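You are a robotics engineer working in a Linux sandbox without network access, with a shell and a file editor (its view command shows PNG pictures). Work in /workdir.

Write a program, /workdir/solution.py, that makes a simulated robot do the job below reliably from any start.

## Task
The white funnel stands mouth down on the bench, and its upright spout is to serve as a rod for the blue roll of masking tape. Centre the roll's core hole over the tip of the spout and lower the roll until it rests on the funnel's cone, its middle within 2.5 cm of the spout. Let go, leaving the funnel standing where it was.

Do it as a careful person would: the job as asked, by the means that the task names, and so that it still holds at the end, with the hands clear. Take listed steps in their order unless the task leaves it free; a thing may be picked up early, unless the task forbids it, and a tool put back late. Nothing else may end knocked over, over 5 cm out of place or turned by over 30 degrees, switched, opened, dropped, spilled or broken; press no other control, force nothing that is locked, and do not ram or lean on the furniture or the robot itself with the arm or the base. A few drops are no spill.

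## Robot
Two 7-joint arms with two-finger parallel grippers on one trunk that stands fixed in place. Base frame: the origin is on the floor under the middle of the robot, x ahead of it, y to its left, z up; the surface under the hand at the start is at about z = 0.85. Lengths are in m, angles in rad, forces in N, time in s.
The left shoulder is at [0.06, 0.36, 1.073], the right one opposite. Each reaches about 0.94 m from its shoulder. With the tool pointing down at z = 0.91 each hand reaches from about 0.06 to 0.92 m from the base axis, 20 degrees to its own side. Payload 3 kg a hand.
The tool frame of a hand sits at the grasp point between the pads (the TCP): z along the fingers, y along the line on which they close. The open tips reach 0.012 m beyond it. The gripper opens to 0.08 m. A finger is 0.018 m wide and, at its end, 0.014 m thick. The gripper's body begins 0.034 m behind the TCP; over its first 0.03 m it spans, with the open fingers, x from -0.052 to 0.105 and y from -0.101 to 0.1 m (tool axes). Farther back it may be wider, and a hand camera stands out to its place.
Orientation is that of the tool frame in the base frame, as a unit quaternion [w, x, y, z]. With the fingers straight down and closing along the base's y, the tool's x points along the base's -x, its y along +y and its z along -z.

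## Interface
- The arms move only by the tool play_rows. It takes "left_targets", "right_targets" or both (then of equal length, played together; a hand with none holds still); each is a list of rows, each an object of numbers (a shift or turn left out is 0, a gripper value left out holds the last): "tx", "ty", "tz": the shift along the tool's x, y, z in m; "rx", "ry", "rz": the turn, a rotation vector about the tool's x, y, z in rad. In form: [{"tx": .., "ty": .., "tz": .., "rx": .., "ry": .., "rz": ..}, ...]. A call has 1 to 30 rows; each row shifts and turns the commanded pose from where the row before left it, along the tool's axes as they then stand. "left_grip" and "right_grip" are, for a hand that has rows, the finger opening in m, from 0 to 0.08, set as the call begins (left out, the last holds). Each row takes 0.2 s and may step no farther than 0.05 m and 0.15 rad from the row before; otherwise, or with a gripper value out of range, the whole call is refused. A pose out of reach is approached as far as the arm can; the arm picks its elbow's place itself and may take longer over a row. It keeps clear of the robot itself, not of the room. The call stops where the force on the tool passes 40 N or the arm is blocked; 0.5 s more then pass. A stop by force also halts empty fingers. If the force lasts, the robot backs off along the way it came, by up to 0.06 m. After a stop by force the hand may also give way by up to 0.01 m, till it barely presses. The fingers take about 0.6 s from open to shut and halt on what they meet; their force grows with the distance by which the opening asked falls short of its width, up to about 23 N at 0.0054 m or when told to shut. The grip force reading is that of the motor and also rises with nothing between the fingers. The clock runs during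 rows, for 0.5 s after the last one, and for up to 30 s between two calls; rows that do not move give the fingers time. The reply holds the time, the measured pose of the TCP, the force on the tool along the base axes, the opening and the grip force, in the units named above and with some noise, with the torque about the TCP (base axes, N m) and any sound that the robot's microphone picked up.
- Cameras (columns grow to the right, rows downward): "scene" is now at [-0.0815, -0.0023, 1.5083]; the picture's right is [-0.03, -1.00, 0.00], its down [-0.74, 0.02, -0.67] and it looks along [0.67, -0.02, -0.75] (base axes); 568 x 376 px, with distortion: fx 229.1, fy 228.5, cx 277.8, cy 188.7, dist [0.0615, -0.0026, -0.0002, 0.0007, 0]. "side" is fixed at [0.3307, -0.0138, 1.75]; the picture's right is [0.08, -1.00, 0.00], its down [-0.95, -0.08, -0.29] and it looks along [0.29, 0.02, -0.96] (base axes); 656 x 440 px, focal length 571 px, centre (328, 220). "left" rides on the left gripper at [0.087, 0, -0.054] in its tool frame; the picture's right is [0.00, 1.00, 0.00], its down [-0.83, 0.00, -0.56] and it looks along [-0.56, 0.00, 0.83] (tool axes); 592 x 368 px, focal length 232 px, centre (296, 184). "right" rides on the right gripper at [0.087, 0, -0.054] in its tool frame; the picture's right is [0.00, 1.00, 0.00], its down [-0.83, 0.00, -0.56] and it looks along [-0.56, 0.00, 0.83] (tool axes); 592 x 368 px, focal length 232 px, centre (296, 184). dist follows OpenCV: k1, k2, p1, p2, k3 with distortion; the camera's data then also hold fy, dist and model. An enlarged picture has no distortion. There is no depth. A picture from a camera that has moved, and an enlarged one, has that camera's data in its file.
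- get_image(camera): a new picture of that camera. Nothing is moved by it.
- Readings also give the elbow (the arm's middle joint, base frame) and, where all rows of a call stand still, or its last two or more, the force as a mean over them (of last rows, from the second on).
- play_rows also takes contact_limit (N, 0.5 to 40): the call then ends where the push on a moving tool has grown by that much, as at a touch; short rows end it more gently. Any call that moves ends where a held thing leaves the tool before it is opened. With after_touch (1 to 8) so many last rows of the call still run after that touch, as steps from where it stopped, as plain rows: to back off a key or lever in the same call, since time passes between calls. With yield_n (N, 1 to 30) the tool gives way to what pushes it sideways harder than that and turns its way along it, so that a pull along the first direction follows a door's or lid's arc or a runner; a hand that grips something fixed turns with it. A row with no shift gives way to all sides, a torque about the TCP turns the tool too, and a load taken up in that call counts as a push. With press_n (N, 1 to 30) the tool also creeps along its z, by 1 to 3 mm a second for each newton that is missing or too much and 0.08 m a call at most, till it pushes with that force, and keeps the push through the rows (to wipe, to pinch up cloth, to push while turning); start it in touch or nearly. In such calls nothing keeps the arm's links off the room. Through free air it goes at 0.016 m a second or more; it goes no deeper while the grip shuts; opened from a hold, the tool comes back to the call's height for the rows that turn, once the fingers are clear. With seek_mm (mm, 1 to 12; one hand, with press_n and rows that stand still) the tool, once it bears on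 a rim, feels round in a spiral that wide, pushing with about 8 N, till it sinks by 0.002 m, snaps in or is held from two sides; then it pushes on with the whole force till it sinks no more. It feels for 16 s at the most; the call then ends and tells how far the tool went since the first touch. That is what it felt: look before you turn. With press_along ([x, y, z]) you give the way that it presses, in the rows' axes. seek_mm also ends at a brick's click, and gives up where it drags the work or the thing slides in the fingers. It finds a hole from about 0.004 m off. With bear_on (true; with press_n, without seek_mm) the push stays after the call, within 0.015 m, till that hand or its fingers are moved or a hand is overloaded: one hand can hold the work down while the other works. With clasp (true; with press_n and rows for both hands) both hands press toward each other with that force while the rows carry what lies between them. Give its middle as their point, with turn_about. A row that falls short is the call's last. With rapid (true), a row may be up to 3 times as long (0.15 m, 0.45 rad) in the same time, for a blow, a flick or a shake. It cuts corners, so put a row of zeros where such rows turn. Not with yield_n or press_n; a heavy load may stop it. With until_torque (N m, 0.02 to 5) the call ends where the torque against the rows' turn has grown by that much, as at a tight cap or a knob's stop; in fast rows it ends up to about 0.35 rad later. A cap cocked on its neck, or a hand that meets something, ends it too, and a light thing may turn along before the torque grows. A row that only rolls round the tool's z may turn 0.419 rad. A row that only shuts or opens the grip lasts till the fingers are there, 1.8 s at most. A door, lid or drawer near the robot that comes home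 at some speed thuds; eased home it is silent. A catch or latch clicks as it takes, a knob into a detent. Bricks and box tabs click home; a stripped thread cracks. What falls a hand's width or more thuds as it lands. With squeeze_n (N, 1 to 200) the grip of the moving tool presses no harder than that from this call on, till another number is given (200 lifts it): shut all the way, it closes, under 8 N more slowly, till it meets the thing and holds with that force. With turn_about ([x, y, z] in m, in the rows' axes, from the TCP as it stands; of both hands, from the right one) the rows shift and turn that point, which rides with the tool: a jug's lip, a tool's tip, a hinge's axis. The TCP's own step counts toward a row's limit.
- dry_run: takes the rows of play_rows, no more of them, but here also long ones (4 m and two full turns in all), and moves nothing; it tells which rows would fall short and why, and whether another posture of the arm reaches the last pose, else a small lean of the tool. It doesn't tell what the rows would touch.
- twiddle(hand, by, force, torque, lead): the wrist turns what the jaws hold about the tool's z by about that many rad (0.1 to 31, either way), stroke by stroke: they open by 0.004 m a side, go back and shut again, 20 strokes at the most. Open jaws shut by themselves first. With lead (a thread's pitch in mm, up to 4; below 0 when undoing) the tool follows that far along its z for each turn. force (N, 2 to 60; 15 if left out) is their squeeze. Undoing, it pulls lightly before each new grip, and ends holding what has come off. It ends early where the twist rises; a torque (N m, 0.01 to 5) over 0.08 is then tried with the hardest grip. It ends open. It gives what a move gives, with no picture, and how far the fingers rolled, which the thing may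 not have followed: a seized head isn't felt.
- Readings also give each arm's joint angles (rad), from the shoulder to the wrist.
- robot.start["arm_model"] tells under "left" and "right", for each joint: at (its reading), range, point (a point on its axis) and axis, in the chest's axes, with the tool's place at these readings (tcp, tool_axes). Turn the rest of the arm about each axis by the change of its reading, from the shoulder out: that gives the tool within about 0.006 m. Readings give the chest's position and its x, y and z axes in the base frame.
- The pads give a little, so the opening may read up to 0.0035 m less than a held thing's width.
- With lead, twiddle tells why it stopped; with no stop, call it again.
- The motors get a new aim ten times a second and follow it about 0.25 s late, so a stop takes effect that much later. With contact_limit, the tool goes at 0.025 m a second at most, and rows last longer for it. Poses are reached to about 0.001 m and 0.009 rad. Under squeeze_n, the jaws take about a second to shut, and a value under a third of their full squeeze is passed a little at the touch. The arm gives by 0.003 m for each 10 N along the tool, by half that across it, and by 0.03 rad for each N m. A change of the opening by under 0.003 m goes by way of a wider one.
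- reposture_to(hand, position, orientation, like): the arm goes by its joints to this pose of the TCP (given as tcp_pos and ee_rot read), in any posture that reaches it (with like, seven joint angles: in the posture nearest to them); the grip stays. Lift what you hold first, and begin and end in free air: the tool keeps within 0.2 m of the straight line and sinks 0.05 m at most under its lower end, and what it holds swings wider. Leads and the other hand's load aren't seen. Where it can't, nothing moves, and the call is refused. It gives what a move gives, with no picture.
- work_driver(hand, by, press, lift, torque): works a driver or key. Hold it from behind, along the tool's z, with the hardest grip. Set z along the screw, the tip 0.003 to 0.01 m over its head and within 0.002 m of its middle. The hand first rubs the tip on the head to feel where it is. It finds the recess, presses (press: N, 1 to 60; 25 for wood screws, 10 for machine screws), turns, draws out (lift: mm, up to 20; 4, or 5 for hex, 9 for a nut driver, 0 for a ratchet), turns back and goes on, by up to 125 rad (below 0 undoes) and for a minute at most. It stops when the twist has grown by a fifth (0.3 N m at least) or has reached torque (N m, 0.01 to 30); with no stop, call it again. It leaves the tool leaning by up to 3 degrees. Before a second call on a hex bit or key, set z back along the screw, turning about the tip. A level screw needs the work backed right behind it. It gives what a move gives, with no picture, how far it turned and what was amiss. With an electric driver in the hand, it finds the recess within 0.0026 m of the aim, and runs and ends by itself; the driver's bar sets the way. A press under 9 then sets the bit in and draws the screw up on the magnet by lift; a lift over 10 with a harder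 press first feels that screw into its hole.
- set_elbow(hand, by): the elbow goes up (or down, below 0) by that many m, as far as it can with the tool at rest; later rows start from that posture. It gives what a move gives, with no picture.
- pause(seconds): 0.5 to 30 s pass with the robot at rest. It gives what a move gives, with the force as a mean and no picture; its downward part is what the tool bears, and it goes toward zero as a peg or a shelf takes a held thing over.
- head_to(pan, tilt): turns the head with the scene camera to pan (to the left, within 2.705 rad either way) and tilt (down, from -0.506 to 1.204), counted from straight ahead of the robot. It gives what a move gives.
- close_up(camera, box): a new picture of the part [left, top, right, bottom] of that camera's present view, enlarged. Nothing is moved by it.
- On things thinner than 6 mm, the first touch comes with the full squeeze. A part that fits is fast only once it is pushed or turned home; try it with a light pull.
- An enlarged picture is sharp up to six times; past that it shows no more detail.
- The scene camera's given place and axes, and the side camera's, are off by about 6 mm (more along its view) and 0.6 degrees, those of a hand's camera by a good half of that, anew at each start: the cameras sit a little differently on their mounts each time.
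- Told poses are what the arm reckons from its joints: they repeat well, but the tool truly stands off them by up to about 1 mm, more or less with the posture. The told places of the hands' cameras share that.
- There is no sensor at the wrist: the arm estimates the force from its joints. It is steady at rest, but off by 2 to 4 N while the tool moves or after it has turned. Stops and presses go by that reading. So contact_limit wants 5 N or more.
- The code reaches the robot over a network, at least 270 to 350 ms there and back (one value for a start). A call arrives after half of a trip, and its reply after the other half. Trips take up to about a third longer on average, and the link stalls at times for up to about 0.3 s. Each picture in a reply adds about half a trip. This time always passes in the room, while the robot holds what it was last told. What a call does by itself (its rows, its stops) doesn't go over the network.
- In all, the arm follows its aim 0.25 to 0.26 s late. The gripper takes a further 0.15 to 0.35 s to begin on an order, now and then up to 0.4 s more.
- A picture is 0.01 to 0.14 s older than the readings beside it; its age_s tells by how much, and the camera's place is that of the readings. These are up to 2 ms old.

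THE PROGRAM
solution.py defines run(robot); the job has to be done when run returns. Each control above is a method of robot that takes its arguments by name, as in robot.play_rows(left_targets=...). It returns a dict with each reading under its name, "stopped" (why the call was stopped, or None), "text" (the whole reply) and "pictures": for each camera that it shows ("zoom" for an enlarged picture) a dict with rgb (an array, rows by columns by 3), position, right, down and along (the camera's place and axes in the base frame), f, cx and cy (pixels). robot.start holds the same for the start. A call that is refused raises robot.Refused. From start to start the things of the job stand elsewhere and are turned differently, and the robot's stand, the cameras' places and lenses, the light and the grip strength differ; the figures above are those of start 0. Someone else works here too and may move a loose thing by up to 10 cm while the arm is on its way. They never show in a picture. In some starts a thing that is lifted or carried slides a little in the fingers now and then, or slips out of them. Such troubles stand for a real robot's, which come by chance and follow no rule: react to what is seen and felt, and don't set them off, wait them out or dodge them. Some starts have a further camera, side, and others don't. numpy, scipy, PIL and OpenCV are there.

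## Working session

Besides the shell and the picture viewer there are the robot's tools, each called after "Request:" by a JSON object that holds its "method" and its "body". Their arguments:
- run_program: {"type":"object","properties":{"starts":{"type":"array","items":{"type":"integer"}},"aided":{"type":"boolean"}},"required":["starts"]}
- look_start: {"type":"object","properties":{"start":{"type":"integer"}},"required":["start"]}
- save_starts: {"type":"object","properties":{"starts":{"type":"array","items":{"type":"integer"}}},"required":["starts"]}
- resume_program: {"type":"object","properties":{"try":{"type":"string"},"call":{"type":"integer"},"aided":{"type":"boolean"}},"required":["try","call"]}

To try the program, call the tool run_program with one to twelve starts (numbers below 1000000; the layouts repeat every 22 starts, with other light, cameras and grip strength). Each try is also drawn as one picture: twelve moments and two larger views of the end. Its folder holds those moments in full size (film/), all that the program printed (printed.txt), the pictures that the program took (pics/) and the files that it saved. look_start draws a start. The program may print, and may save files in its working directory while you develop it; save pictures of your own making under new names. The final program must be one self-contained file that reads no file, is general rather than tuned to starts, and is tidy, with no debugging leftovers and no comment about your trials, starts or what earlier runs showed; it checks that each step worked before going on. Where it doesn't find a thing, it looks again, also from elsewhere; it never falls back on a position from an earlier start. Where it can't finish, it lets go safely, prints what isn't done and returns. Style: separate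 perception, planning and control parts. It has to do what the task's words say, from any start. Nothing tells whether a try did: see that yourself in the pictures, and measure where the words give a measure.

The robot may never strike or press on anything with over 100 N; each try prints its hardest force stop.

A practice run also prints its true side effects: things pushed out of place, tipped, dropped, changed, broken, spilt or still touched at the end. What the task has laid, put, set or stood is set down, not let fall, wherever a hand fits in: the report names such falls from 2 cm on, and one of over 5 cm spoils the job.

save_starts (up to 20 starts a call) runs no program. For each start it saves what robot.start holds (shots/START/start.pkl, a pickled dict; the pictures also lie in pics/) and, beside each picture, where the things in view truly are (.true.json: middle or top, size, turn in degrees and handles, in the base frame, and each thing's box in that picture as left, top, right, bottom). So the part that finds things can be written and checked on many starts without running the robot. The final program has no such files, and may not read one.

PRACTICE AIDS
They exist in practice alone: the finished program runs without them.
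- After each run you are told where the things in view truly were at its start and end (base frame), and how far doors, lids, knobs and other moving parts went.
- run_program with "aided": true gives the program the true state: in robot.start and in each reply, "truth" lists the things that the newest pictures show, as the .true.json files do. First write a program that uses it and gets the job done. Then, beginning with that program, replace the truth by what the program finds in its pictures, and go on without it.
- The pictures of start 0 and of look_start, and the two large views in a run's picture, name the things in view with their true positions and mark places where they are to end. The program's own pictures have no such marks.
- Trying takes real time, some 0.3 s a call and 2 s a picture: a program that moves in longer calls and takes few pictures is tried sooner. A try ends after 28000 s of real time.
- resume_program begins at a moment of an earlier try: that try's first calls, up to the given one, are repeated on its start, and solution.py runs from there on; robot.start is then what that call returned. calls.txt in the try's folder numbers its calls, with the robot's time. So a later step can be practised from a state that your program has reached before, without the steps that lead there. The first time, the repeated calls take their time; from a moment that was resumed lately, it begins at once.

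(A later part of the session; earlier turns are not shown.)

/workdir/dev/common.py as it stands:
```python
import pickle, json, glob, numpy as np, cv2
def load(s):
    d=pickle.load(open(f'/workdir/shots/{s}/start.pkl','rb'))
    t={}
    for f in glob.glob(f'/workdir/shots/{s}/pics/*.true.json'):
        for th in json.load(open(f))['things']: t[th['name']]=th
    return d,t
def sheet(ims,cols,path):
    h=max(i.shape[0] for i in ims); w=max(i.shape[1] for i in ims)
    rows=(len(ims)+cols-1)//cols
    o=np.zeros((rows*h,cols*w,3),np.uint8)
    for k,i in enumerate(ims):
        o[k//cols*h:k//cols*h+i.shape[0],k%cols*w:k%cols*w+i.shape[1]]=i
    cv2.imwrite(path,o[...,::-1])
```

View /workdir/dev/sheet_scene0.png

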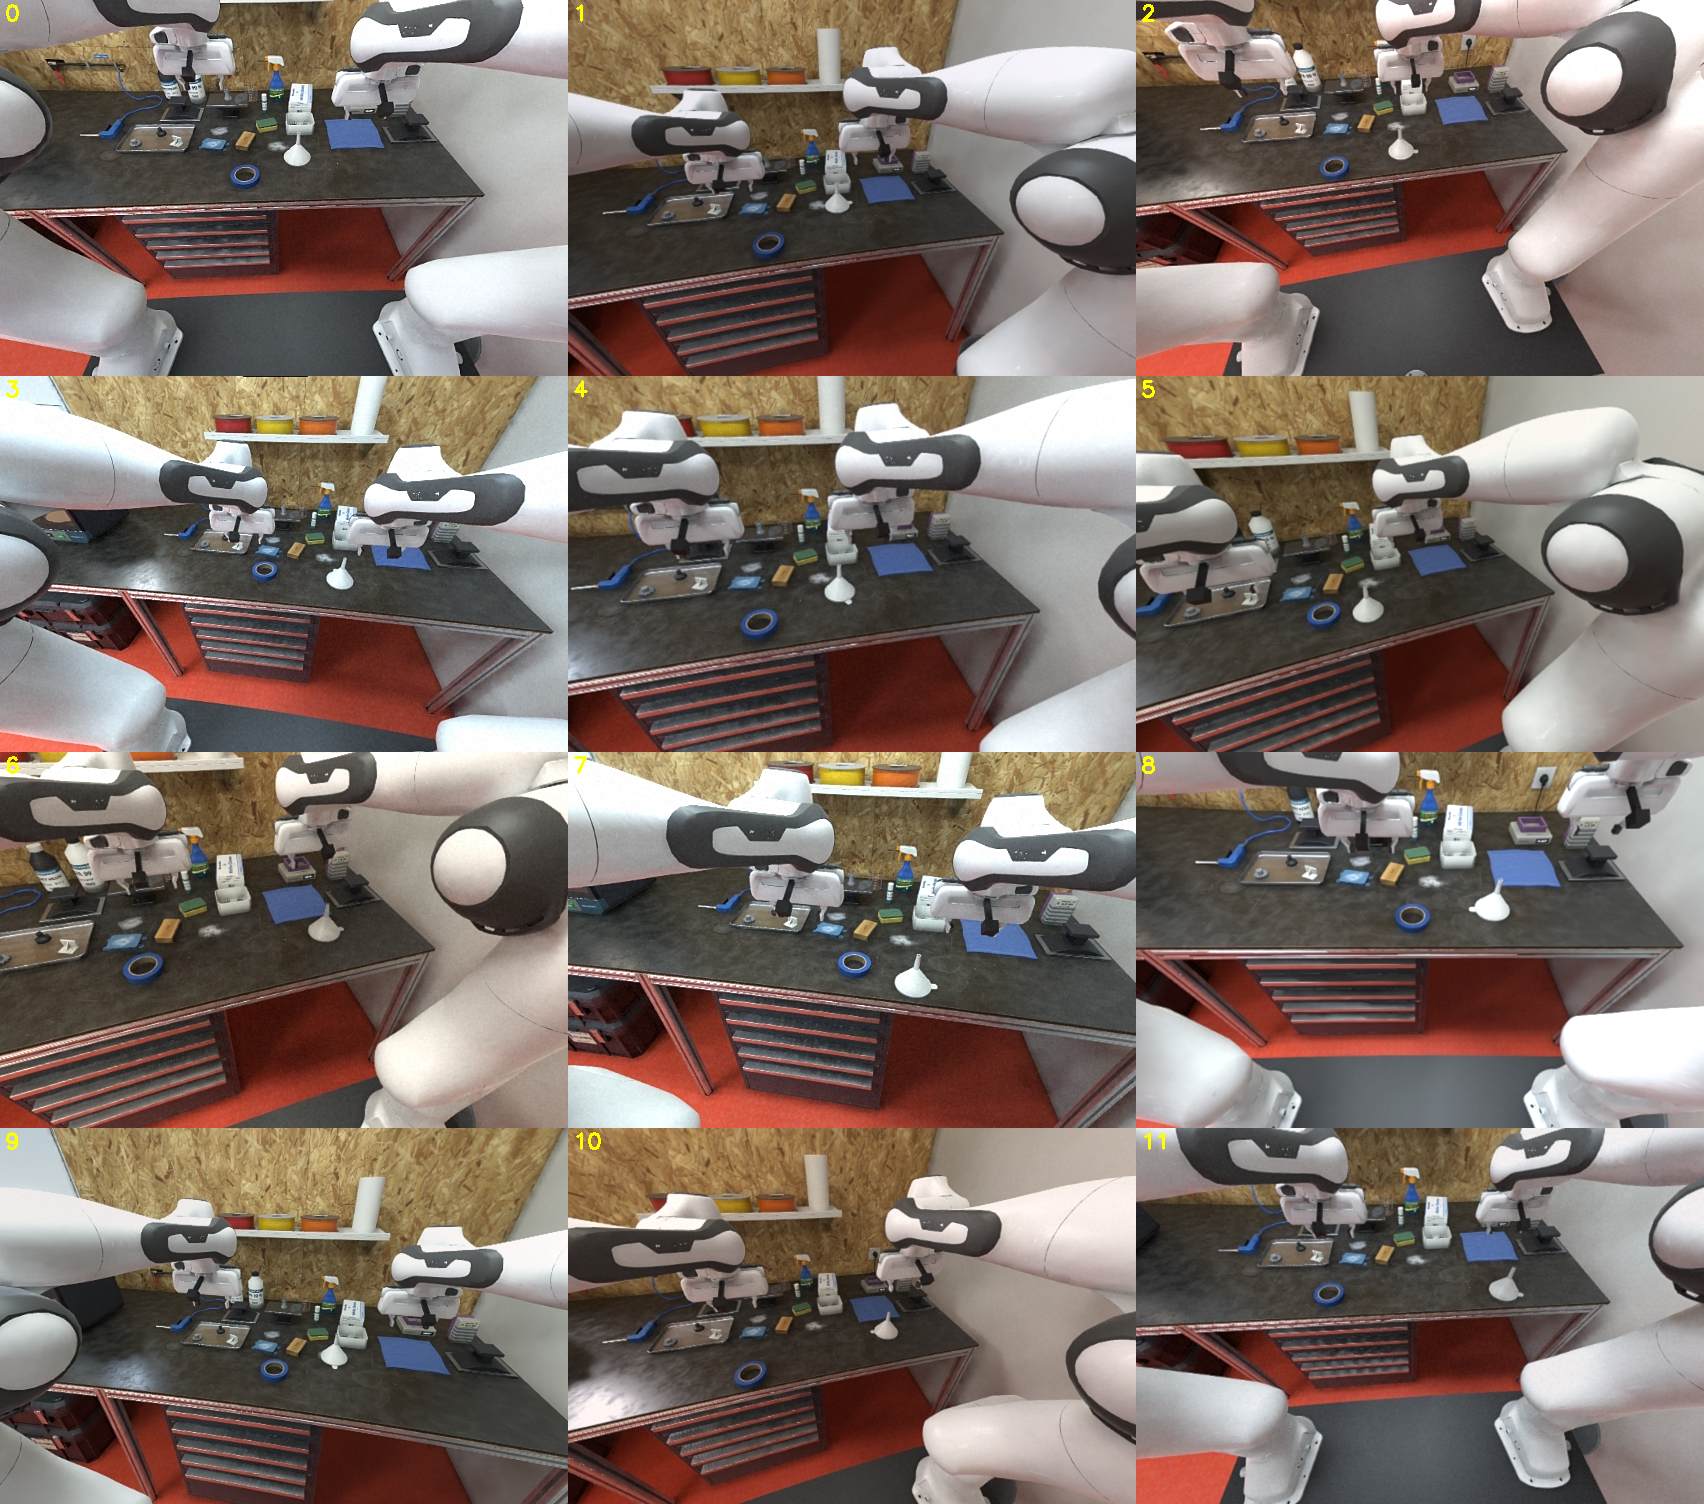

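View /workdir/dev/sheet_right0.png

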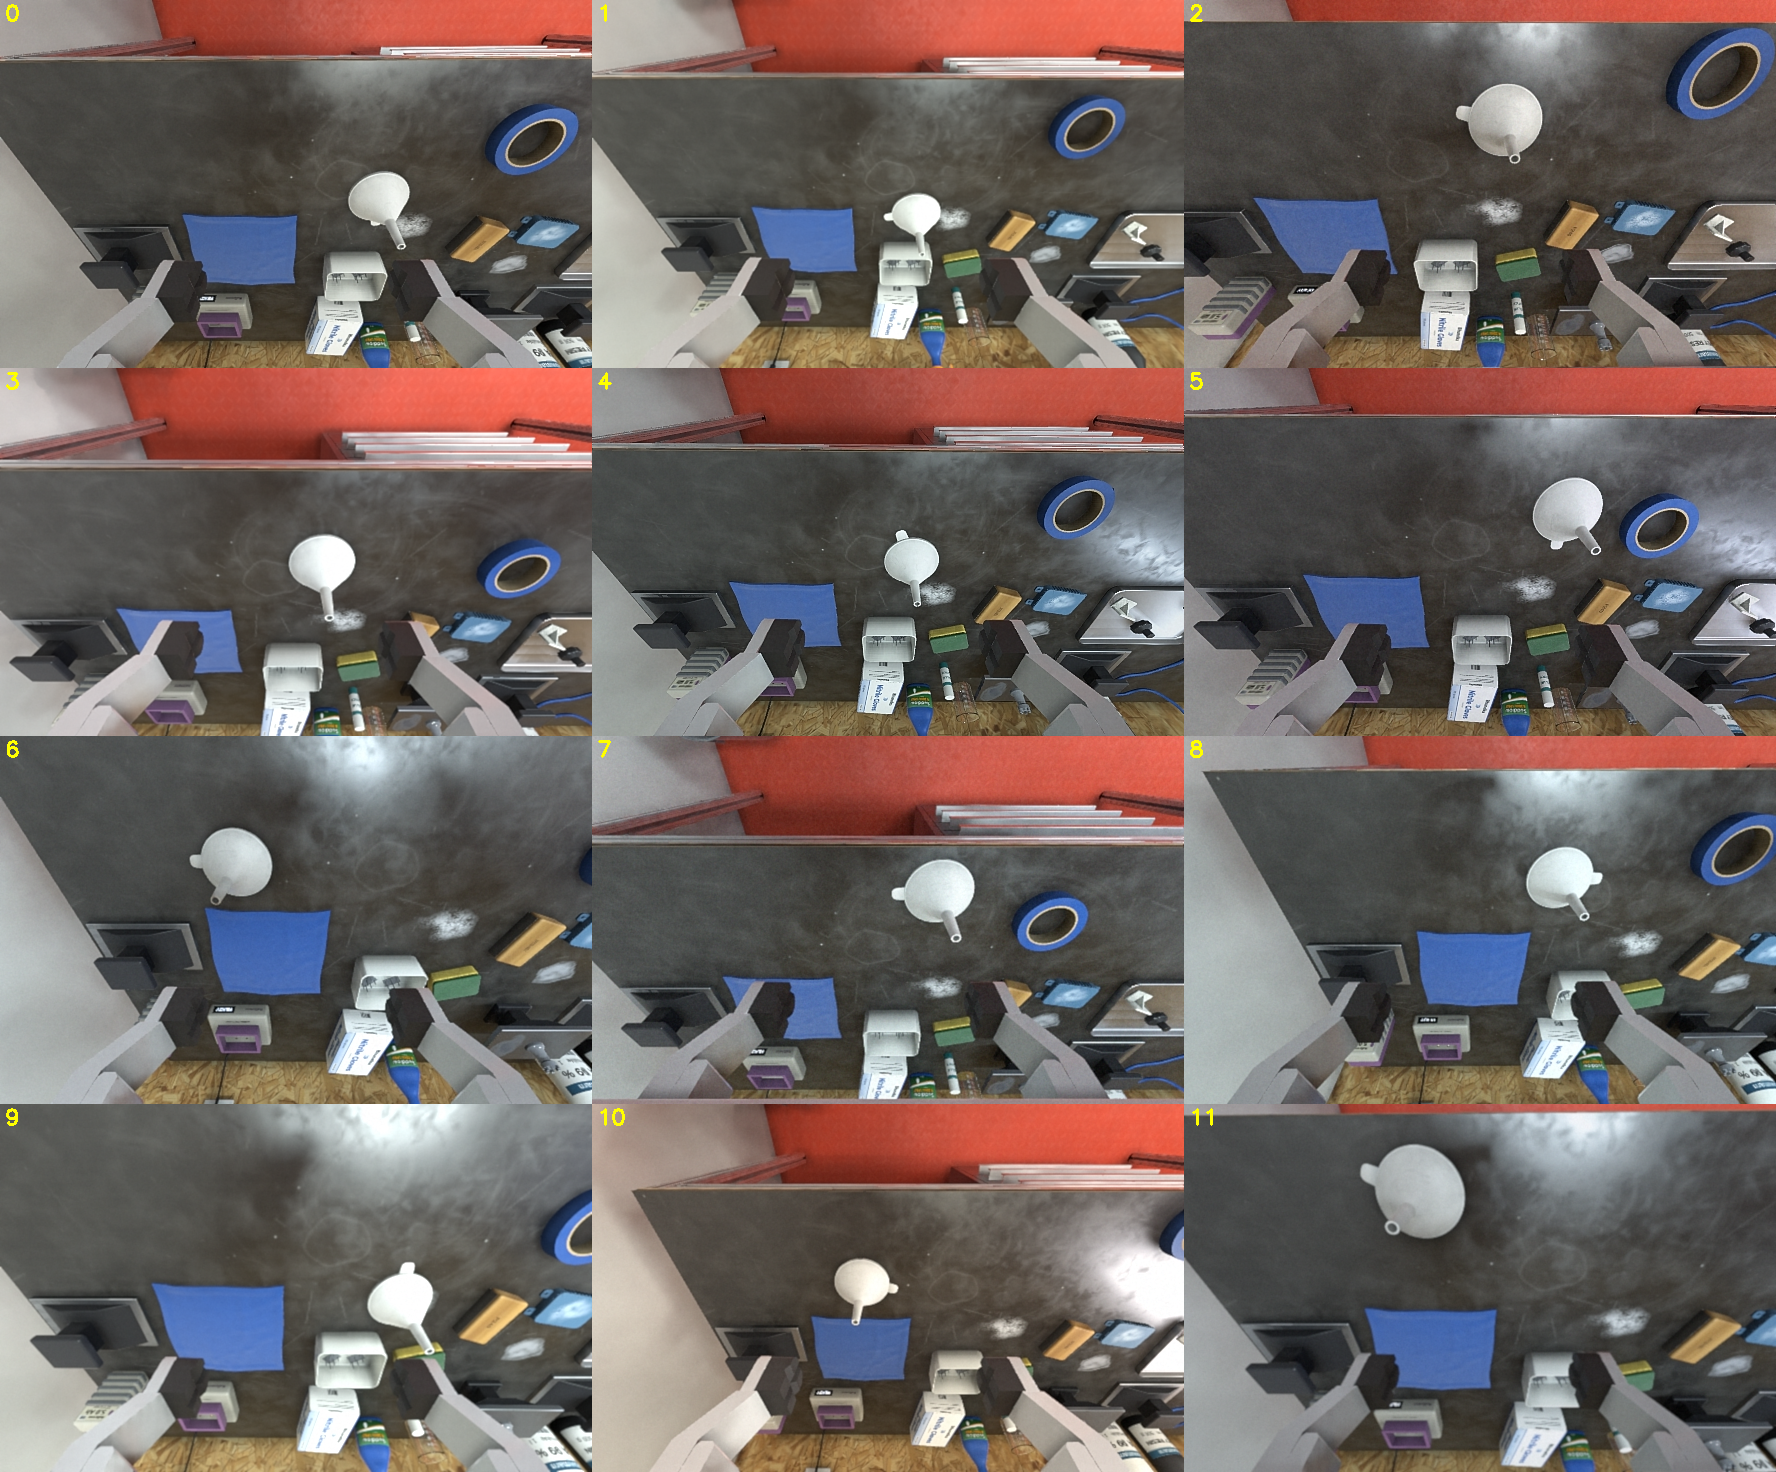

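View /workdir/dev/sheet_left0.png

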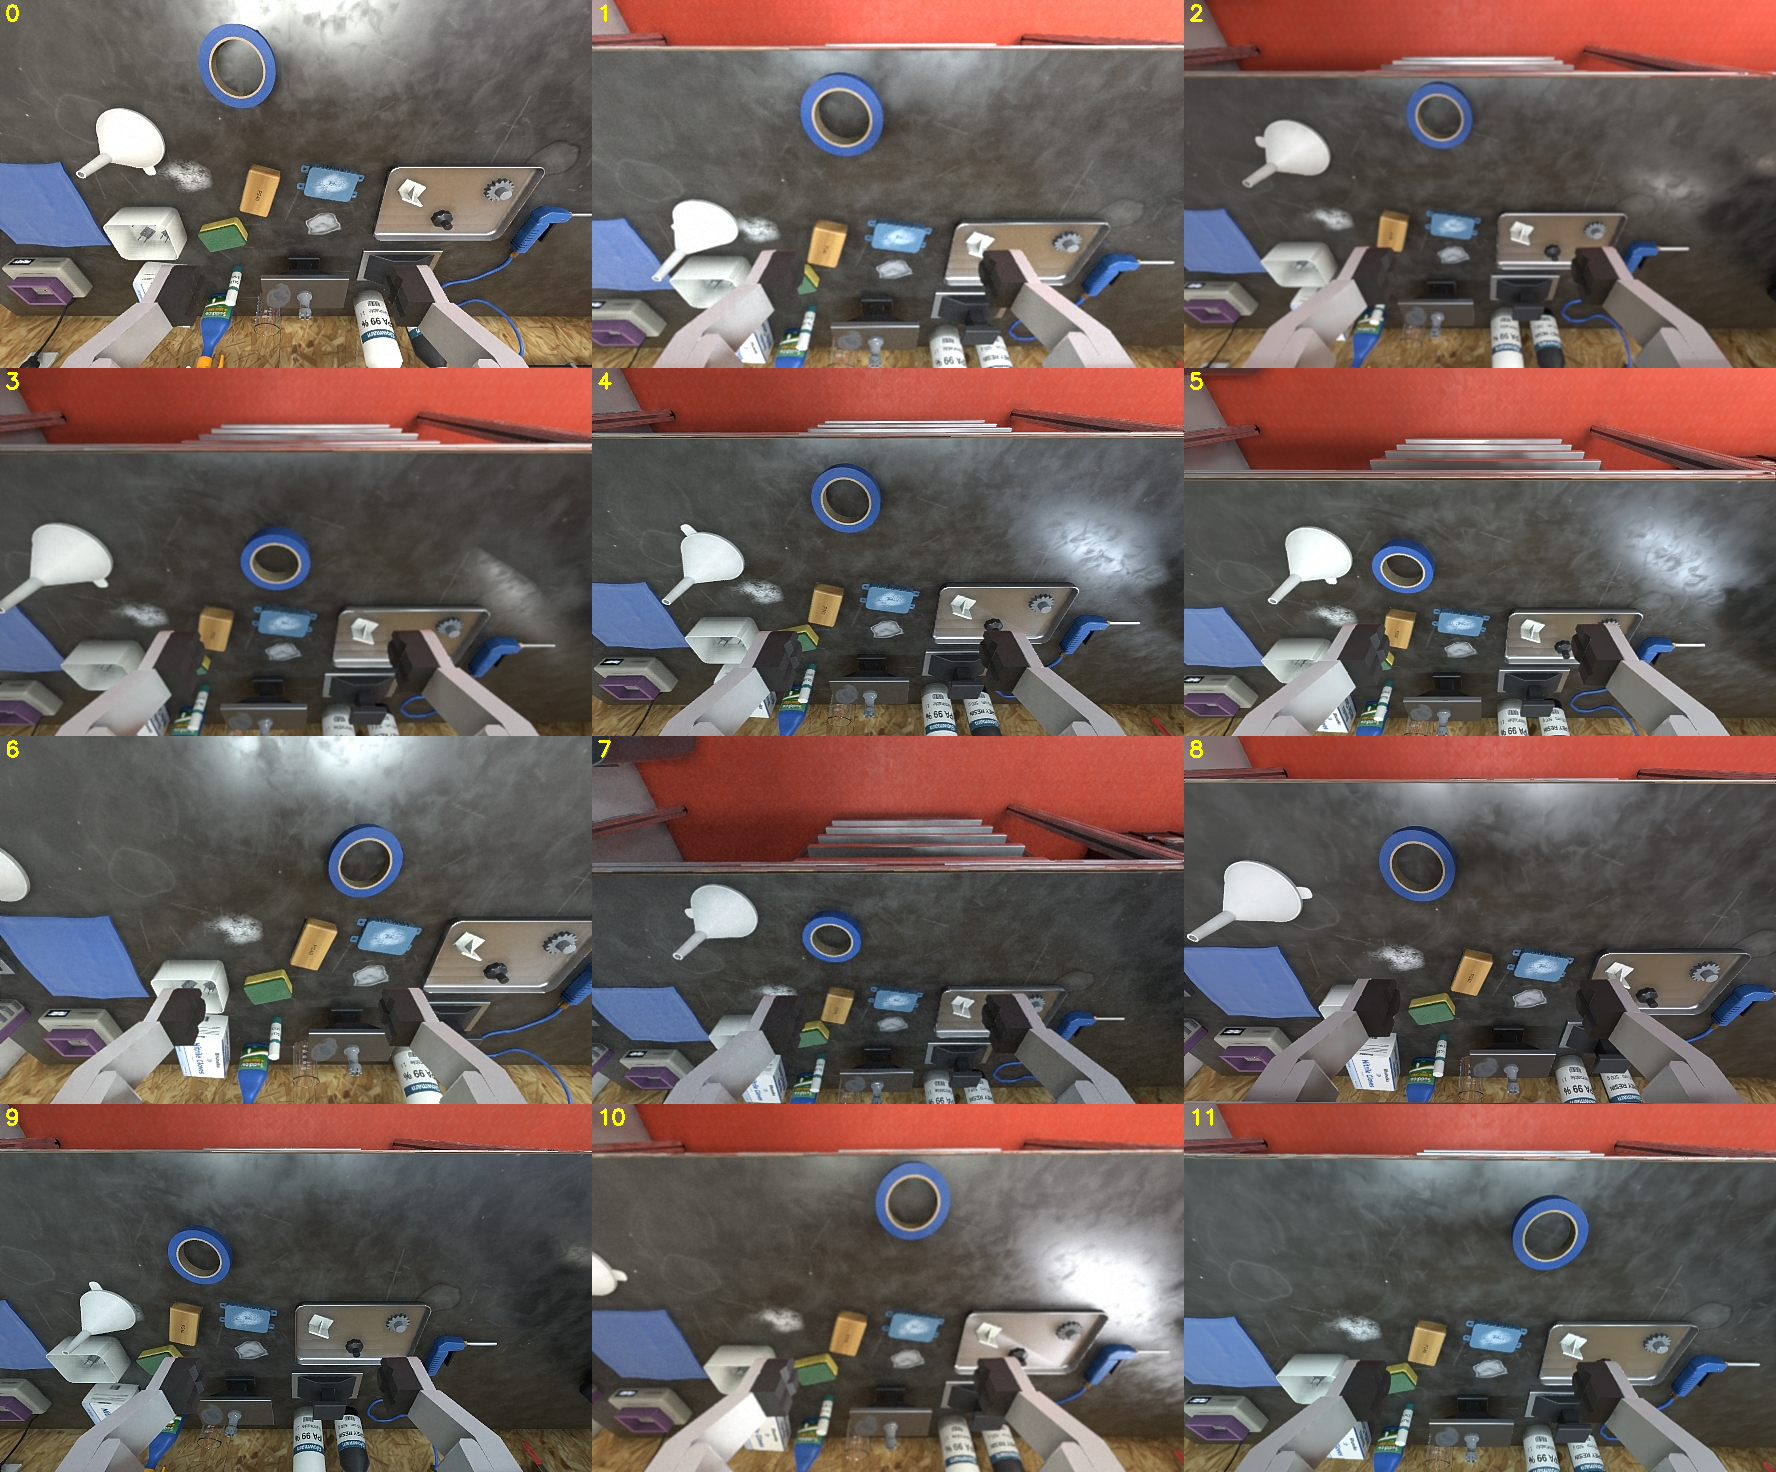

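```bash
cd /workdir/dev; cat > kin.py <<'E'
import numpy as np
from scipy.spatial.transform import Rotation as Rot
def rotm(axis, a):
    x,y,z=axis; K=np.array([[0,-z,y],[z,0,-x],[-y,x,0]])
    return np.eye(3)+np.sin(a)*K+(1-np.cos(a))*K@K
class Arm:
    def __init__(s,start,hand):
        m=start['arm_model'][hand]
        C=np.array(start['chest axes']).T; c=np.array(start['chest position'])
        s.q0=np.array(m['at']); s.lim=np.array(m['range'])
        s.pts=np.array(m['point'])@C.T+c
        s.ax=np.array(m['axis'])@C.T; s.ax/=np.linalg.norm(s.ax,axis=1)[:,None]
        s.tcp=C@np.array(m['tcp'])+c; s.R=C@np.array(m['tool_axes']).T
    def fk(s,q):
        R=np.eye(3); t=np.zeros(3); P=[];A=[]
        for i in range(7):
            P.append(R@s.pts[i]+t); A.append(R@s.ax[i])
            r=rotm(s.ax[i],q[i]-s.q0[i])
            t=t+R@(s.pts[i]-r@s.pts[i]); R=R@r
        return R@s.tcp+t,R@s.R,np.array(P),np.array(A)
    def ik(s,p,R,q,n=60):
        q=np.array(q,float); mid=s.lim.mean(1); half=(s.lim[:,1]-s.lim[:,0])/2
        for k in range(n):
            p1,R1,P,A=s.fk(q)
            e=np.r_[p-p1,0.3*Rot.from_matrix(R@R1.T).as_rotvec()]
            J=np.r_[np.cross(A,p1-P).T,0.3*A.T]
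            Ji=J.T@np.linalg.inv(J@J.T+1e-4*np.eye(6))
            u=(q-mid)/half
            g=-0.3*u**5; g[2]-=0.1*q[2]
            dq=Ji@e+(np.eye(7)-Ji@J)@g*(k<n-8)
            dq*=min(1,0.4/max(1e-9,abs(dq).max()))
            q=np.clip(q+dq,s.lim[:,0],s.lim[:,1])
        return q,np.linalg.norm(e)
def lean(psi,th):
    f=np.array([np.cos(psi),np.sin(psi),0]); u=np.array([0,0,1.])
    z=np.sin(th)*f-np.cos(th)*u; x=np.cos(th)*f+np.sin(th)*u
    return np.c_[x,np.cross(z,x),z]
E
python3 -c "
from common import *; from kin import *
np.set_printoptions(precision=2,suppress=True,linewidth=160)
d,t=load(0)
a=Arm(d,'right')
for p in [(0.56,0.3),(0.56,0.0),(0.53,-0.3),(0.85,-0.17)]:
  b=np.arctan2(p[1]+0.36,p[0]-0.06); print(p,np.degrees(b))
  for off in range(-120,61,30):
    psi=b+np.radians(off)
    q,e=a.ik(np.r_[p,0.875],lean(psi,np.radians(50)),[b,0.5,0,1.8,0,2.3,max(-3.5,-np.pi-np.radians(off))])
    P=a.fk(q)[2]
    print('  ',off,round(np.degrees(psi)),q,round(e,4),'margin %.2f'%np.minimum(q-a.lim[:,0],a.lim[:,1]-q).min(),'wrist',P[5],'elbow',P[3])
"
```

```text
(0.56, 0.3) 52.85331330197822
   -120 -67 [ 1.17  1.52 -0.51  0.2  -0.12  1.94 -1.04] 0.1237 margin 0.10 wrist [0.37 0.28 1.04] elbow [ 0.22 -0.08  1.02]
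   -90 -37 [ 1.18  1.55 -0.53  0.2  -0.29  1.57 -1.37] 0.0413 margin 0.10 wrist [0.37 0.28 1.02] elbow [ 0.22 -0.08  1.01]
   -60 -7 [ 1.06  1.06 -0.03  1.07 -1.04  0.93 -1.34] 0.0 margin 0.67 wrist [0.4  0.23 1.02] elbow [ 0.22 -0.09  1.16]
   -30 23 [ 0.98  0.93 -0.08  1.32 -1.3   0.37 -1.46] 0.0 margin 0.79 wrist [0.45 0.16 1.02] elbow [ 0.24 -0.11  1.19]
   0 53 [ 0.88  0.98 -0.09  1.39 -0.88 -0.16 -2.27] 0.0 margin 0.42 wrist [0.5  0.1  0.96] elbow [ 0.26 -0.13  1.18]
   30 83 [ 0.15  1.38  1.03  1.36 -1.    0.24 -3.42] 0.0 margin 0.23 wrist [0.51 0.09 0.94] elbow [ 0.36 -0.24  1.09]
   60 113 [ 0.14  1.73  1.69  1.09 -1.15  0.95 -3.65] 0.1416 margin 0.00 wrist [0.57 0.1  1.03] elbow [ 0.36 -0.24  1.03]
(0.56, 0.0) 35.75388725443675
   -120 -84 [ 0.82  0.81 -0.    1.42 -0.61  1.58 -0.64] 0.0 margin 0.92 wrist [0.5  0.11 1.06] elbow [ 0.25 -0.15  1.23]
   -90 -54 [ 0.84  0.61 -0.01  1.8  -0.93  1.19 -0.79] 0.0 margin 1.12 wrist [0.44 0.06 1.06] elbow [ 0.23 -0.18  1.29]
   -60 -24 [ 0.8   0.46 -0.04  2.06 -1.36  0.8  -0.84] 0.0 margin 0.97 wrist [ 0.42 -0.01  1.05] elbow [ 0.21 -0.21  1.32]
   -30 6 [ 0.68  0.41 -0.04  2.13 -2.    0.44 -0.72] 0.0 margin 0.86 wrist [ 0.45 -0.07  1.06] elbow [ 0.22 -0.24  1.33]
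   0 36 [ 0.89  0.58 -0.32  2.36 -0.18 -0.58 -2.87] 0.0336 margin 0.00 wrist [ 0.4  -0.14  0.94] elbow [ 0.23 -0.19  1.29]
   30 66 [-0.02  0.68  0.38  2.18 -1.07 -0.5  -2.94] 0.0 margin 0.08 wrist [ 0.49 -0.2   0.94] elbow [ 0.32 -0.33  1.27]
   60 96 [-0.86  1.73  1.39  2.07 -1.32  0.75 -3.65] 0.0496 margin 0.00 wrist [ 0.53 -0.21  0.96] elbow [ 0.32 -0.54  1.01]
(0.53, -0.3) 7.275004957889255
   -120 -113 [ 0.35  0.44 -0.    2.06 -0.61  1.37 -0.47] 0.0 margin 0.98 wrist [ 0.54 -0.18  1.07] elbow [ 0.26 -0.29  1.32]
   -90 -83 [ 0.39  0.3  -0.    2.31 -0.98  1.1  -0.59] 0.0 margin 0.73 wrist [ 0.47 -0.2   1.06] elbow [ 0.22 -0.3   1.35]
   -60 -53 [ 0.33  0.17 -0.01  2.51 -1.49  0.81 -0.62] 0.0 margin 0.53 wrist [ 0.42 -0.24  1.06] elbow [ 0.19 -0.32  1.37]
   -30 -23 [ 0.16  0.12  0.02  2.58 -2.19  0.54 -0.48] 0.0 margin 0.46 wrist [ 0.41 -0.3   1.07] elbow [ 0.18 -0.34  1.38]
   0 7 [ 0.45  0.39 -0.34  2.84 -0.1  -0.58 -2.98] 0.1401 margin 0.00 wrist [ 0.31 -0.34  0.95] elbow [ 0.24 -0.3   1.34]
   30 37 [ 1.74  1.65 -1.38  2.76  2.64  1.66 -3.65] 0.3737 margin 0.00 wrist [ 0.35 -0.32  1.02] elbow [ 0.09 -0.04  1.03]
   60 67 [-0.11  0.17  0.05  2.51  1.48  0.8  -3.65] 0.6034 margin 0.00 wrist [ 0.44 -0.38  1.06] elbow [ 0.19 -0.37  1.37]
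(0.85, -0.17) 13.523160650416015
   -120 -106 [ 0.49  1.52 -0.51  0.2  -0.13  1.94 -1.04] 0.1087 margin 0.10 wrist [ 0.71 -0.06  1.04] elbow [ 0.36 -0.25  1.02]
   -90 -76 [ 0.49  1.55 -0.46  0.2  -0.36  1.58 -1.36] 0.0259 margin 0.10 wrist [ 0.7  -0.06  1.02] elbow [ 0.36 -0.24  1.01]
   -60 -46 [ 0.38  0.99 -0.04  1.18 -1.06  0.9  -1.29] 0.0 margin 0.74 wrist [ 0.69 -0.12  1.03] elbow [ 0.35 -0.25  1.18]
   -30 -16 [ 0.3   0.89 -0.1   1.4  -1.36  0.35 -1.38] 0.0 margin 0.84 wrist [ 0.68 -0.21  1.02] elbow [ 0.35 -0.28  1.21]
   0 14 [ 0.27  0.94 -0.18  1.49 -0.76 -0.22 -2.33] 0.0 margin 0.35 wrist [ 0.67 -0.28  0.96] elbow [ 0.36 -0.29  1.19]
   30 44 [-0.57  1.35  1.02  1.43 -1.04  0.21 -3.36] 0.0 margin 0.29 wrist [ 0.68 -0.3   0.94] elbow [ 0.37 -0.47  1.1 ]
   60 74 [-0.62  1.73  1.66  1.2  -1.17  0.93 -3.65] 0.1285 margin 0.00 wrist [ 0.73 -0.34  1.02] elbow [ 0.36 -0.48  1.03]
```

```bash
cd /workdir/dev; cat > lib0.py <<'E'
import pickle, cv2
def quatR(q): return Rot.from_quat([q[1],q[2],q[3],q[0]]).as_matrix()
def Rquat(R):
    q=Rot.from_matrix(R).as_quat(); return [float(q[3]),float(q[0]),float(q[1]),float(q[2])]
class Ctl:
    def __init__(s,robot): s.r=robot; s.last=robot.start; s.log={}
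    def pose(s,h): return np.array(s.last[h+'_tcp_pos']),quatR(s.last[h+'_ee_rot'])
    def show(s,h,tag):
        l=s.last; print(tag,'t',l['time'],l[h+'_tcp_pos'],'F',l[h+'_force'],'T',l[h+'_wrist_torque'],'open',l[h+'_opening'],l[h+'_finger_force'],l[h+'_joint angles'],l['stopped'],list(l.get('pictures',{})))
    def move(s,h,p,R=None,step=0.03,ang=0.12,grip=None,hold=0,**kw):
        p0,R0=s.pose(h); R=R0 if R is None else R; p=np.array(p,float)
        rv=Rot.from_matrix(R0.T@R).as_rotvec()
        n=int(max(1,np.ceil(np.linalg.norm(p-p0)/step),np.ceil(np.linalg.norm(rv)/ang)))
        rows=[];Rc=R0
        for i in range(n):
            t=Rc.T@(p-p0)/n; rows.append(dict(zip(['tx','ty','tz','rx','ry','rz'],map(float,np.r_[t,rv/n])))); Rc=Rc@Rot.from_rotvec(rv/n).as_matrix()
        rows+=[{}]*hold
        if grip is not None: kw[h+'_grip']=grip
        for i in range(0,len(rows),30):
            s.last=s.r.play_rows(**{h+'_targets':rows[i:i+30]},**kw)
            if s.last['stopped']: break
        s.show(h,'move'); return s.last
    def snap(s,name,cam,box=None):
        r=s.r.get_image(camera=cam) if box is None else s.r.close_up(camera=cam,box=box)
        s.log[name]=r; pickle.dump(s.log,open('log.pkl','wb')); return r
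def truth(r,name):
    t=r['truth']; t=t['things'] if isinstance(t,dict) else t
    return [x for x in t if x['name']==name][0]
def proj(c,P):
    d=np.array(P)-c['position']; z=d@c['along']; return np.stack([c['cx']+c['f']*(d@c['right'])/z,c['cy']+c['f']*(d@c['down'])/z],-1)
E
cat > e1.py <<'E'
def run(robot):
    c=Ctl(robot); print(robot.start['truth'])
    T=np.array(truth(robot.start,'masking tape')['centre']); f=truth(robot.start,'funnel')
    y=np.radians(f['yaw']); F=np.array(f['centre'])-0.01*np.array([np.cos(y),np.sin(y),0])
    h='right'; th=np.radians(50)
    c.move('left',[0.45,0.45,1.15])
    print(c.last['text'])
    psi=np.radians(-35); R=lean(psi,np.radians(80)); fw=np.array([np.cos(psi),np.sin(psi),0])
    a=Arm(robot.start,h); p=np.r_[F[:2],1.1]-0.13*fw
    q,e=a.ik(p,R,[0.5,0.5,0,2,-1.3,0.8,-0.9]); print(q,e)
    c.last=robot.reposture_to(hand=h,position=p.tolist(),orientation=Rquat(R),like=q.tolist()); c.show(h,'repost'); print(c.last['text'])
    c.move(h,np.r_[F[:2],0.92]-0.13*fw,R)
    r=c.snap('f_side',h); u=proj(r['pictures'][h],F); print(u, r['text'])
    c.snap('f_side_z',h,[int(u[0]-120),int(max(0,u[1]-120)),int(u[0]+120),int(min(368,u[1]+100))])
    c.snap('scene','scene')
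    c.move(h,np.r_[F[:2],1.0]-0.15*fw,R)
    r=c.snap('f_side2',h); u=proj(r['pictures'][h],F); print(u)
    r=c.snap('f_side2_z',h,[int(u[0]-100),int(max(0,u[1]-80)),int(u[0]+100),int(min(368,u[1]+80))]); print(r['text'])
    psi=np.radians(-25); R=lean(psi,th)
    G=T+0.046*R[:,1]*np.sign(R[1,1]); G[2]=0.872
    c.move(h,G+[0,0,0.12],R,grip=0.05)
    c.snap('t_above',h)
    print(robot.dry_run(right_targets=[{'tz':0.1},{'tz':0.9}]))
    c.move(h,G+[0,0,0.03],R)
    c.snap('t_near',h)
    c.move(h,G,R,contact_limit=8)
    c.move(h,G,R,grip=0,hold=3)
    c.snap('t_grip',h); c.snap('t_grip_l','left')
    c.move(h,G+[0,0,0.15],R)
    r=c.snap('t_lift',h); print(truth(r,'masking tape'))
    off=c.pose(h)[1].T@(np.array(truth(r,'masking tape')['centre'])-c.pose(h)[0]); print(off)
    R=lean(np.radians(-45),th)
    c.move(h,np.r_[F[:2],1.01]-R@off,R)
    r=c.snap('over',h); print(truth(r,'masking tape'))
    c.move(h,np.r_[F[:2],0.93]-R@off,R,step=0.01)
    r=c.snap('mid',h); print(truth(r,'masking tape'))
    c.move(h,np.r_[F[:2],0.89]-R@off,R,step=0.003,contact_limit=5); print(c.last['text'])
    r=c.snap('down',h); print(truth(r,'masking tape'),truth(r,'funnel'))
    r=c.snap('scene2','scene'); u=proj(r['pictures']['scene'],F)
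    c.snap('scene2z','scene',[int(u[0]-60),int(u[1]-45),int(u[0]+40),int(u[1]+30)])
    c.move(h,c.pose(h)[0],R,grip=c.last[h+'_opening']+0.008,hold=4)
    r=c.snap('open',h); print(truth(r,'masking tape'),truth(r,'funnel'))
    c.move(h,c.pose(h)[0]+[0,0,0.12],R,step=0.01)
    r=c.snap('end',h); print(truth(r,'masking tape'),truth(r,'funnel'))
E
cat kin.py lib0.py e1.py > ../solution.py
```

```text
(no output)
```

Request:
{"method": "run_program", "body": {"starts": [0], "aided": true}}

```text
start 0: the program ran to its end; ended at 41 s after 32 calls; force stops 0; side effects: none; picture: runs/003_start0/film.png
truly, at the start (base frame, m): masking tape middle [0.567, 0.114, 0.862], turned -123.0 degrees; funnel middle [0.697, -0.101, 0.912], turned 8.0 degrees; cured resin cover middle [0.78, 0.27, 0.858], turned -101.0 degrees; sanding block middle [0.795, 0.125, 0.865], turned -18.0 degrees
truly, at the end (base frame, m): masking tape middle [0.684, -0.106, 0.895], turned -143.0 degrees; funnel middle [0.693, -0.105, 0.912], turned 7.0 degrees; support scrap middle [0.875, -0.103, 0.865], turned -90.0 degrees; scrap tub middle [0.9, -0.13, 0.88], turned -90.0 degrees; support scrap middle [0.875, -0.157, 0.865], turned -75.0 degrees; sanding block middle [0.795, 0.125, 0.865], turned -18.0 degrees; support scrap middle [0.925, -0.103, 0.865], turned -60.0 degrees; sponge middle [0.92, 0.03, 0.866]; support scrap middle [0.925, -0.157, 0.865], turned -45.0 degrees; glue stick cap middle [1.07, 0.04, 0.933], turned -90.0 degrees; cured resin cover middle [0.78, 0.27, 0.858], turned -101.0 degrees; microfibre cloth middle [0.852, -0.382, 0.853], its own corners [[0.732, -0.259, 0.853], [0.727, -0.493, 0.854], [0.964, -0.5, 0.853], [0.969,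 -0.266, 0.853]], 100% lying open; glue stick middle [1.07, 0.04, 0.896], turned -90.0 degrees; printed rook middle [1.045, 0.22, 0.963], turned -90.0 degrees
truly, parts that move: top drawer unit drawer slides from 0 (shut) to 375 (open) mm: 0 at the start, 0 to 0 on the way, 0 at the end; second drawer unit drawer slides from 0 (shut) to 375 (open) mm: 0 at the start, 0 to 0 on the way, 0 at the end
yaw': -144.0, 'tilt': 1, 'foot_top_z': [0.915, 0.943]}
move t 33.4 [0.7184, -0.0676, 0.9179] F [-1.5, -1.1, -0.7] T [0.17, -0.27, 0.2] open 0.0181 22.8 [0.56, 0.675, 0.019, 1.6, -1.105, 1.011, -1.082] stopped in row 10 (right hand): the force on the tool changed by as much as was asked; the commanded pose now lies on the row's line, as far along as the tool got []
time: 33.4
left_tcp_pos: [0.4498, 0.4496, 1.1503]
left_ee_rot: [0.0, 0.0, 1.0, 0.0]
left_force: [-1.7, 0.5, -0.7]
left_wrist_torque: [-0.08, -0.2, -0.31]
left_opening: 0.0799
left_finger_force: 0.1
left_joint angles: [-0.005, -0.511, -0.185, 2.367, -0.094, 1.281, -0.141]
left_elbow: [-0.0241, 0.375, 1.388]
right_tcp_pos: [0.7184, -0.0676, 0.9179]
right_ee_rot: [0.162, 0.837, -0.347, 0.39]
right_force: [-1.5, -1.1, -0.7]
right_wrist_torque: [0.17, -0.27, 0.2]
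right_opening: 0.0181
right_finger_force: 22.8
right_joint angles: [0.56, 0.675, 0.019, 1.6, -1.105, 1.011, -1.082]
right_elbow: [0.2811, -0.2192, 1.268]
right joints allow a turn about the tool's z of: [4.189, -2.618]
chest position: [0.0001, 0.0002, 1.073]
chest axes: [[1.0, 0.0, 0.0], [0.0, 1.0, 0.0], [0.0, 0.0, 1.0]]
head pan, tilt: [-0.028, 0.841]
stopped in row 10 (right hand): the force on the tool changed by as much as was asked; the commanded pose now lies on the row's line, as far along as the tool got
{'name': 'masking tape', 'centre': [0.688, -0.102, 0.908], 'size': [0.112, 0.112, 0.025], 'yaw': -144.0, 'tilt': 1, 'foot_top_z': [0.894, 0.922]} {'name': 'funnel', 'centre': [0.696, -0.101, 0.912], 'size': [0.135, 0.115, 0.125], 'yaw': 8.0, 'tilt': 0, 'foot_top_z': [0.85, 0.975]}
move t 36.8 [0.7174, -0.0676, 0.9181] F [-1.2, -1.7, -0.7] T [0.12, -0.35, 0.16] open 0.026 0.0 [0.562, 0.672, 0.019, 1.604, -1.107, 1.011, -1.08] None []
{'name': 'masking tape', 'centre': [0.684, -0.106, 0.895], 'size': [0.112, 0.112, 0.025], 'yaw': -143.0, 'tilt': 2, 'foot_top_z': [0.88, 0.91]} {'name': 'funnel', 'centre': [0.693, -0.105, 0.912], 'size': [0.135, 0.115, 0.125], 'yaw': 7.0, 'tilt': 0, 'foot_top_z': [0.85, 0.975]}
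move t 40.5 [0.7178, -0.0681, 1.0379] F [-1.0, -2.7, -1.2] T [0.24, -0.27, 0.23] open 0.026 0.0 [0.55, 0.504, 0.049, 1.583, -1.019, 1.119, -1.258] None []
{'name': 'masking tape', 'centre': [0.684, -0.106, 0.895], 'size': [0.112, 0.112, 0.025], 'yaw': -143.0, 'tilt': 2, 'foot_top_z': [0.88, 0.91]} {'name': 'funnel', 'centre': [0.693, -0.105, 0.912], 'size': [0.135, 0.115, 0.125], 'yaw': 7.0, 'tilt': 0, 'foot_top_z': [0.85, 0.975]}
```

```bash
cd /workdir; ls runs/003_start0 runs/003_start0/*/; grep -v -E '^(left_|right_|chest|head|time)' runs/003_start0/printed.txt | cut -c1-600 | head -50; cd dev; python3 -c "
from common import *
L=pickle.load(open('../runs/003_start0/log.pkl','rb'))
ims=[]
for k,r in L.items():
    p=list(r['pictures'].values())[0]; print(k,list(r.keys()),{a:b for a,b in p.items() if a in('f','cx','cy')},p['rgb'].shape) if k in('f_side','f_side_z','scene2z') else 0
    im=p['rgb']; s=min(592/im.shape[1],400/im.shape[0]); im=cv2.resize(im,None,fx=s,fy=s); cv2.putText(im,k,(5,20),0,0.7,(255,255,0),2); ims.append(im)
sheet(ims,3,'e1.png')
"
```

```text
runs/003_start0:
calls.txt
film
film.png
log.pkl
pics
printed.txt
solution.py

runs/003_start0/film/:
00_0s.png
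01_6s.png
02_9s.png
03_9s.png
04_15s.png
05_21s.png
06_27s.png
07_33s.png
08_34s.png
09_34s.png
10_40s.png
11_41s.png

runs/003_start0/pics/:
000_left.json
000_left.png
000_right.json
000_right.png
000_scene.json
000_scene.png
000_side.json
000_side.png
005_right.json
005_right.png
006_zoom.json
006_zoom.png
007_scene.json
007_scene.png
009_right.json
009_right.png
010_zoom.json
010_zoom.png
012_right.json
012_right.png
016_right.json
016_right.png
020_right.json
020_right.png
021_left.json
021_left.png
023_right.json
023_right.png
026_right.json
026_right.png
028_right.json
028_right.png
031_right.json
031_right.png
032_scene.json
032_scene.png
033_zoom.json
033_zoom.png
035_right.json
035_right.png
038_right.json
038_right.png
[{'name': 'masking tape', 'centre': [0.567, 0.114, 0.862], 'size': [0.112, 0.112, 0.025], 'yaw': -123.0, 'tilt': 0, 'foot_top_z': [0.85, 0.875]}, {'name': 'funnel', 'centre': [0.697, -0.101, 0.912], 'size': [0.135, 0.115, 0.125], 'yaw': 8.0, 'tilt': 0, 'foot_top_z': [0.85, 0.975]}, {'name': 'cured resin cover', 'centre': [0.78, 0.27, 0.858], 'size': [0.13, 0.07, 0.016], 'yaw': -101.0, 'tilt': 0, 'foot_top_z': [0.85, 0.866]}, {'name': 'sanding block', 'centre': [0.795, 0.125, 0.865], 'size': [0.108, 0.063, 0.03], 'yaw': -18.0, 'tilt': 0, 'foot_top_z': [0.85, 0.88]}]
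move t 2.7 [0.4492, 0.45, 1.15] F [1.2, -0.9, -1.6] T [0.12, 0.16, -0.28] open 0.0799 0.1 [-0.005, -0.513, -0.187, 2.368, -0.093, 1.279, -0.143] None []
left joints allow a turn about the tool's z of: [4.363, -3.316]
[ 0.88217656  0.22353846 -0.00479924  2.01808152 -1.48299685  1.39764998
 -0.91489113] 3.2089250817281125e-16
repost t 5.8 [0.581, -0.027, 1.1003] F [0.6, -0.3, 1.0] T [0.05, -0.27, 0.53] open 0.0799 0.1 [0.829, 0.227, 0.054, 2.012, -1.489, 1.412, -0.922] None []
move t 8.0 [0.581, -0.028, 0.9195] F [1.5, 0.9, -0.4] T [0.0, -0.27, 0.44] open 0.0799 0.1 [0.873, 0.56, 0.002, 1.984, -1.546, 1.381, -0.604] None []
[295.48805087 131.22467432] taken
move t 10.9 [0.5638, -0.0166, 1.0004] F [1.1, -0.6, -1.1] T [-0.09, -0.35, 0.62] open 0.0799 0.0 [0.89, 0.386, 0.028, 2.033, -1.497, 1.415, -0.731] None []
[295.32894777 184.24994021]
2.30 times; it has an f, cx and cy of its own
move t 13.8 [0.5877, 0.1563, 0.992] F [1.6, 1.3, 0.2] T [-0.31, -0.16, 0.55] open 0.05 0.1 [0.798, 0.632, 0.188, 1.497, -1.11, 1.15, -1.199] None []
{'stopped': None, 'text': 'right hand would fall short: row 2 (row 2: the arm is stretched; short by 0.665 m and 0.0 rad; no clear posture reaches the last pose from here)', 'right hand would fall short': 'row 2 (row 2: the arm is stretched; short by 0.665 m and 0.0 rad; no clear posture reaches the last pose from here)', 'truth': [{'name': 'masking tape', 'centre': [0.567, 0.114, 0.862], 'size': [0.112, 0.112, 0.025], 'yaw': -123.0, 'tilt': 0, 'foot_top_z': [0.85, 0.875]}, {'name': 'funnel', 'centre': [0.697, -0.101, 0.912], 'size': [0.135, 0.115, 0.125], 'yaw': 8.0, 'tilt': 0, 'foot_top_z': 
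move t 16.4 [0.5862, 0.1561, 0.9019] F [0.9, 1.1, -1.5] T [-0.15, -0.22, 0.59] open 0.05 0.2 [0.817, 0.759, 0.152, 1.504, -1.185, 1.072, -1.058] None []
move t 18.9 [0.5867, 0.1553, 0.8721] F [2.1, 2.3, 2.1] T [-0.11, 0.36, -0.18] open 0.05 0.2 [0.822, 0.815, 0.143, 1.484, -1.196, 1.058, -1.038] None []
move t 21.1 [0.5863, 0.1554, 0.872] F [1.3, 2.2, 0.9] T [-0.11, 0.11, -0.25] open 0.019 23.3 [0.824, 0.812, 0.14, 1.491, -1.206, 1.052, -1.03] None []
move t 24.1 [0.5867, 0.1554, 1.0219] F [2.3, 1.1, 0.2] T [-0.12, 0.13, -0.07] open 0.019 22.8 [0.801, 0.588, 0.187, 1.499, -1.093, 1.168, -1.236] None []
{'name': 'masking tape', 'centre': [0.57, 0.112, 1.012], 'size': [0.112, 0.112, 0.025], 'yaw': -120.0, 'tilt': 0, 'foot_top_z': [1.0, 1.025]}
[-0.00564684  0.04637946  0.00880448]
move t 27.2 [0.7172, -0.0668, 1.0199] F [3.1, 1.2, 2.0] T [0.01, 0.37, -0.21] open 0.0189 22.7 [0.548, 0.524, 0.047, 1.595, -1.03, 1.096, -1.229] None []
{'name': 'masking tape', 'centre': [0.687, -0.102, 1.01], 'size': [0.112, 0.112, 0.025], 'yaw': -140.0, 'tilt': 1, 'foot_top_z': [0.997, 1.024]}
move t 30.1 [0.7182, -0.0674, 0.9396] F [4.2, 3.1, 0.0] T [-0.16, 0.38, -0.38] open 0.0181 22.5 [0.559, 0.639, 0.024, 1.606, -1.093, 1.028, -1.112] None []
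{'name': 'masking tape', 'centre': [0.688, -0.103, 0.929], 'size': [0.112, 0.112, 0.025], 'yaw': -144.0, 'tilt': 1, 'foot_top_z': [0.915, 0.943]}
move t 33.4 [0.7184, -0.0676, 0.9179] F [-1.5, -1.1, -0.7] T [0.17, -0.27, 0.2] open 0.0181 22.8 [0.56, 0.675, 0.019, 1.6, -1.105, 1.011, -1.082] stopped in row 10 (right hand): the force on the tool changed by as much as was asked; the commanded pose now lies on the row's line, as far along as the tool got []
right joints allow a turn about the tool's z of: [4.189, -2.618]
stopped in row 10 (right hand): the force on the tool changed by as much as was asked; the commanded pose now lies on the row's line, as far along as the tool got
{'name': 'masking tape', 'centre': [0.688, -0.102, 0.908], 'size': [0.112, 0.112, 0.025], 'yaw': -144.0, 'tilt': 1, 'foot_top_z': [0.894, 0.922]} {'name': 'funnel', 'centre': [0.696, -0.101, 0.912], 'size': [0.135, 0.115, 0.125], 'yaw': 8.0, 'tilt': 0, 'foot_top_z': [0.85, 0.975]}
move t 36.8 [0.7174, -0.0676, 0.9181] F [-1.2, -1.7, -0.7] T [0.12, -0.35, 0.16] open 0.026 0.0 [0.562, 0.672, 0.019, 1.604, -1.107, 1.011, -1.08] None []
{'name': 'masking tape', 'centre': [0.684, -0.106, 0.895], 'size': [0.112, 0.112, 0.025], 'yaw': -143.0, 'tilt': 2, 'foot_top_z': [0.88, 0.91]} {'name': 'funnel', 'centre': [0.693, -0.105, 0.912], 'size': [0.135, 0.115, 0.125], 'yaw': 7.0, 'tilt': 0, 'foot_top_z': [0.85, 0.975]}
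move t 40.5 [0.7178, -0.0681, 1.0379] F [-1.0, -2.7, -1.2] T [0.24, -0.27, 0.23] open 0.026 0.0 [0.55, 0.504, 0.049, 1.583, -1.019, 1.119, -1.258] None []
{'name': 'masking tape', 'centre': [0.684, -0.106, 0.895], 'size': [0.112, 0.112, 0.025], 'yaw': -143.0, 'tilt': 2, 'foot_top_z': [0.88, 0.91]} {'name': 'funnel', 'centre': [0.693, -0.105, 0.912], 'size': [0.135, 0.115, 0.125], 'yaw': 7.0, 'tilt': 0, 'foot_top_z': [0.85, 0.975]}
f_side ['stopped', 'text', 'taken', 'truth', 'pictures'] {'f': 232.3, 'cx': 296.0, 'cy': 184.0} (368, 592, 3)
f_side_z ['stopped', 'text', '1.67 times; it has an f, cx and cy of its own', 'truth', 'pictures'] {'f': 388.6, 'cx': 297.7, 'cy': 289.4} (368, 592, 3)
scene2z ['stopped', 'text', '5.06 times; it has an f, cx and cy of its own', 'truth', 'pictures'] {'f': 1158.6, 'cx': 242.9, 'cy': 440.3} (377, 568, 3)
```

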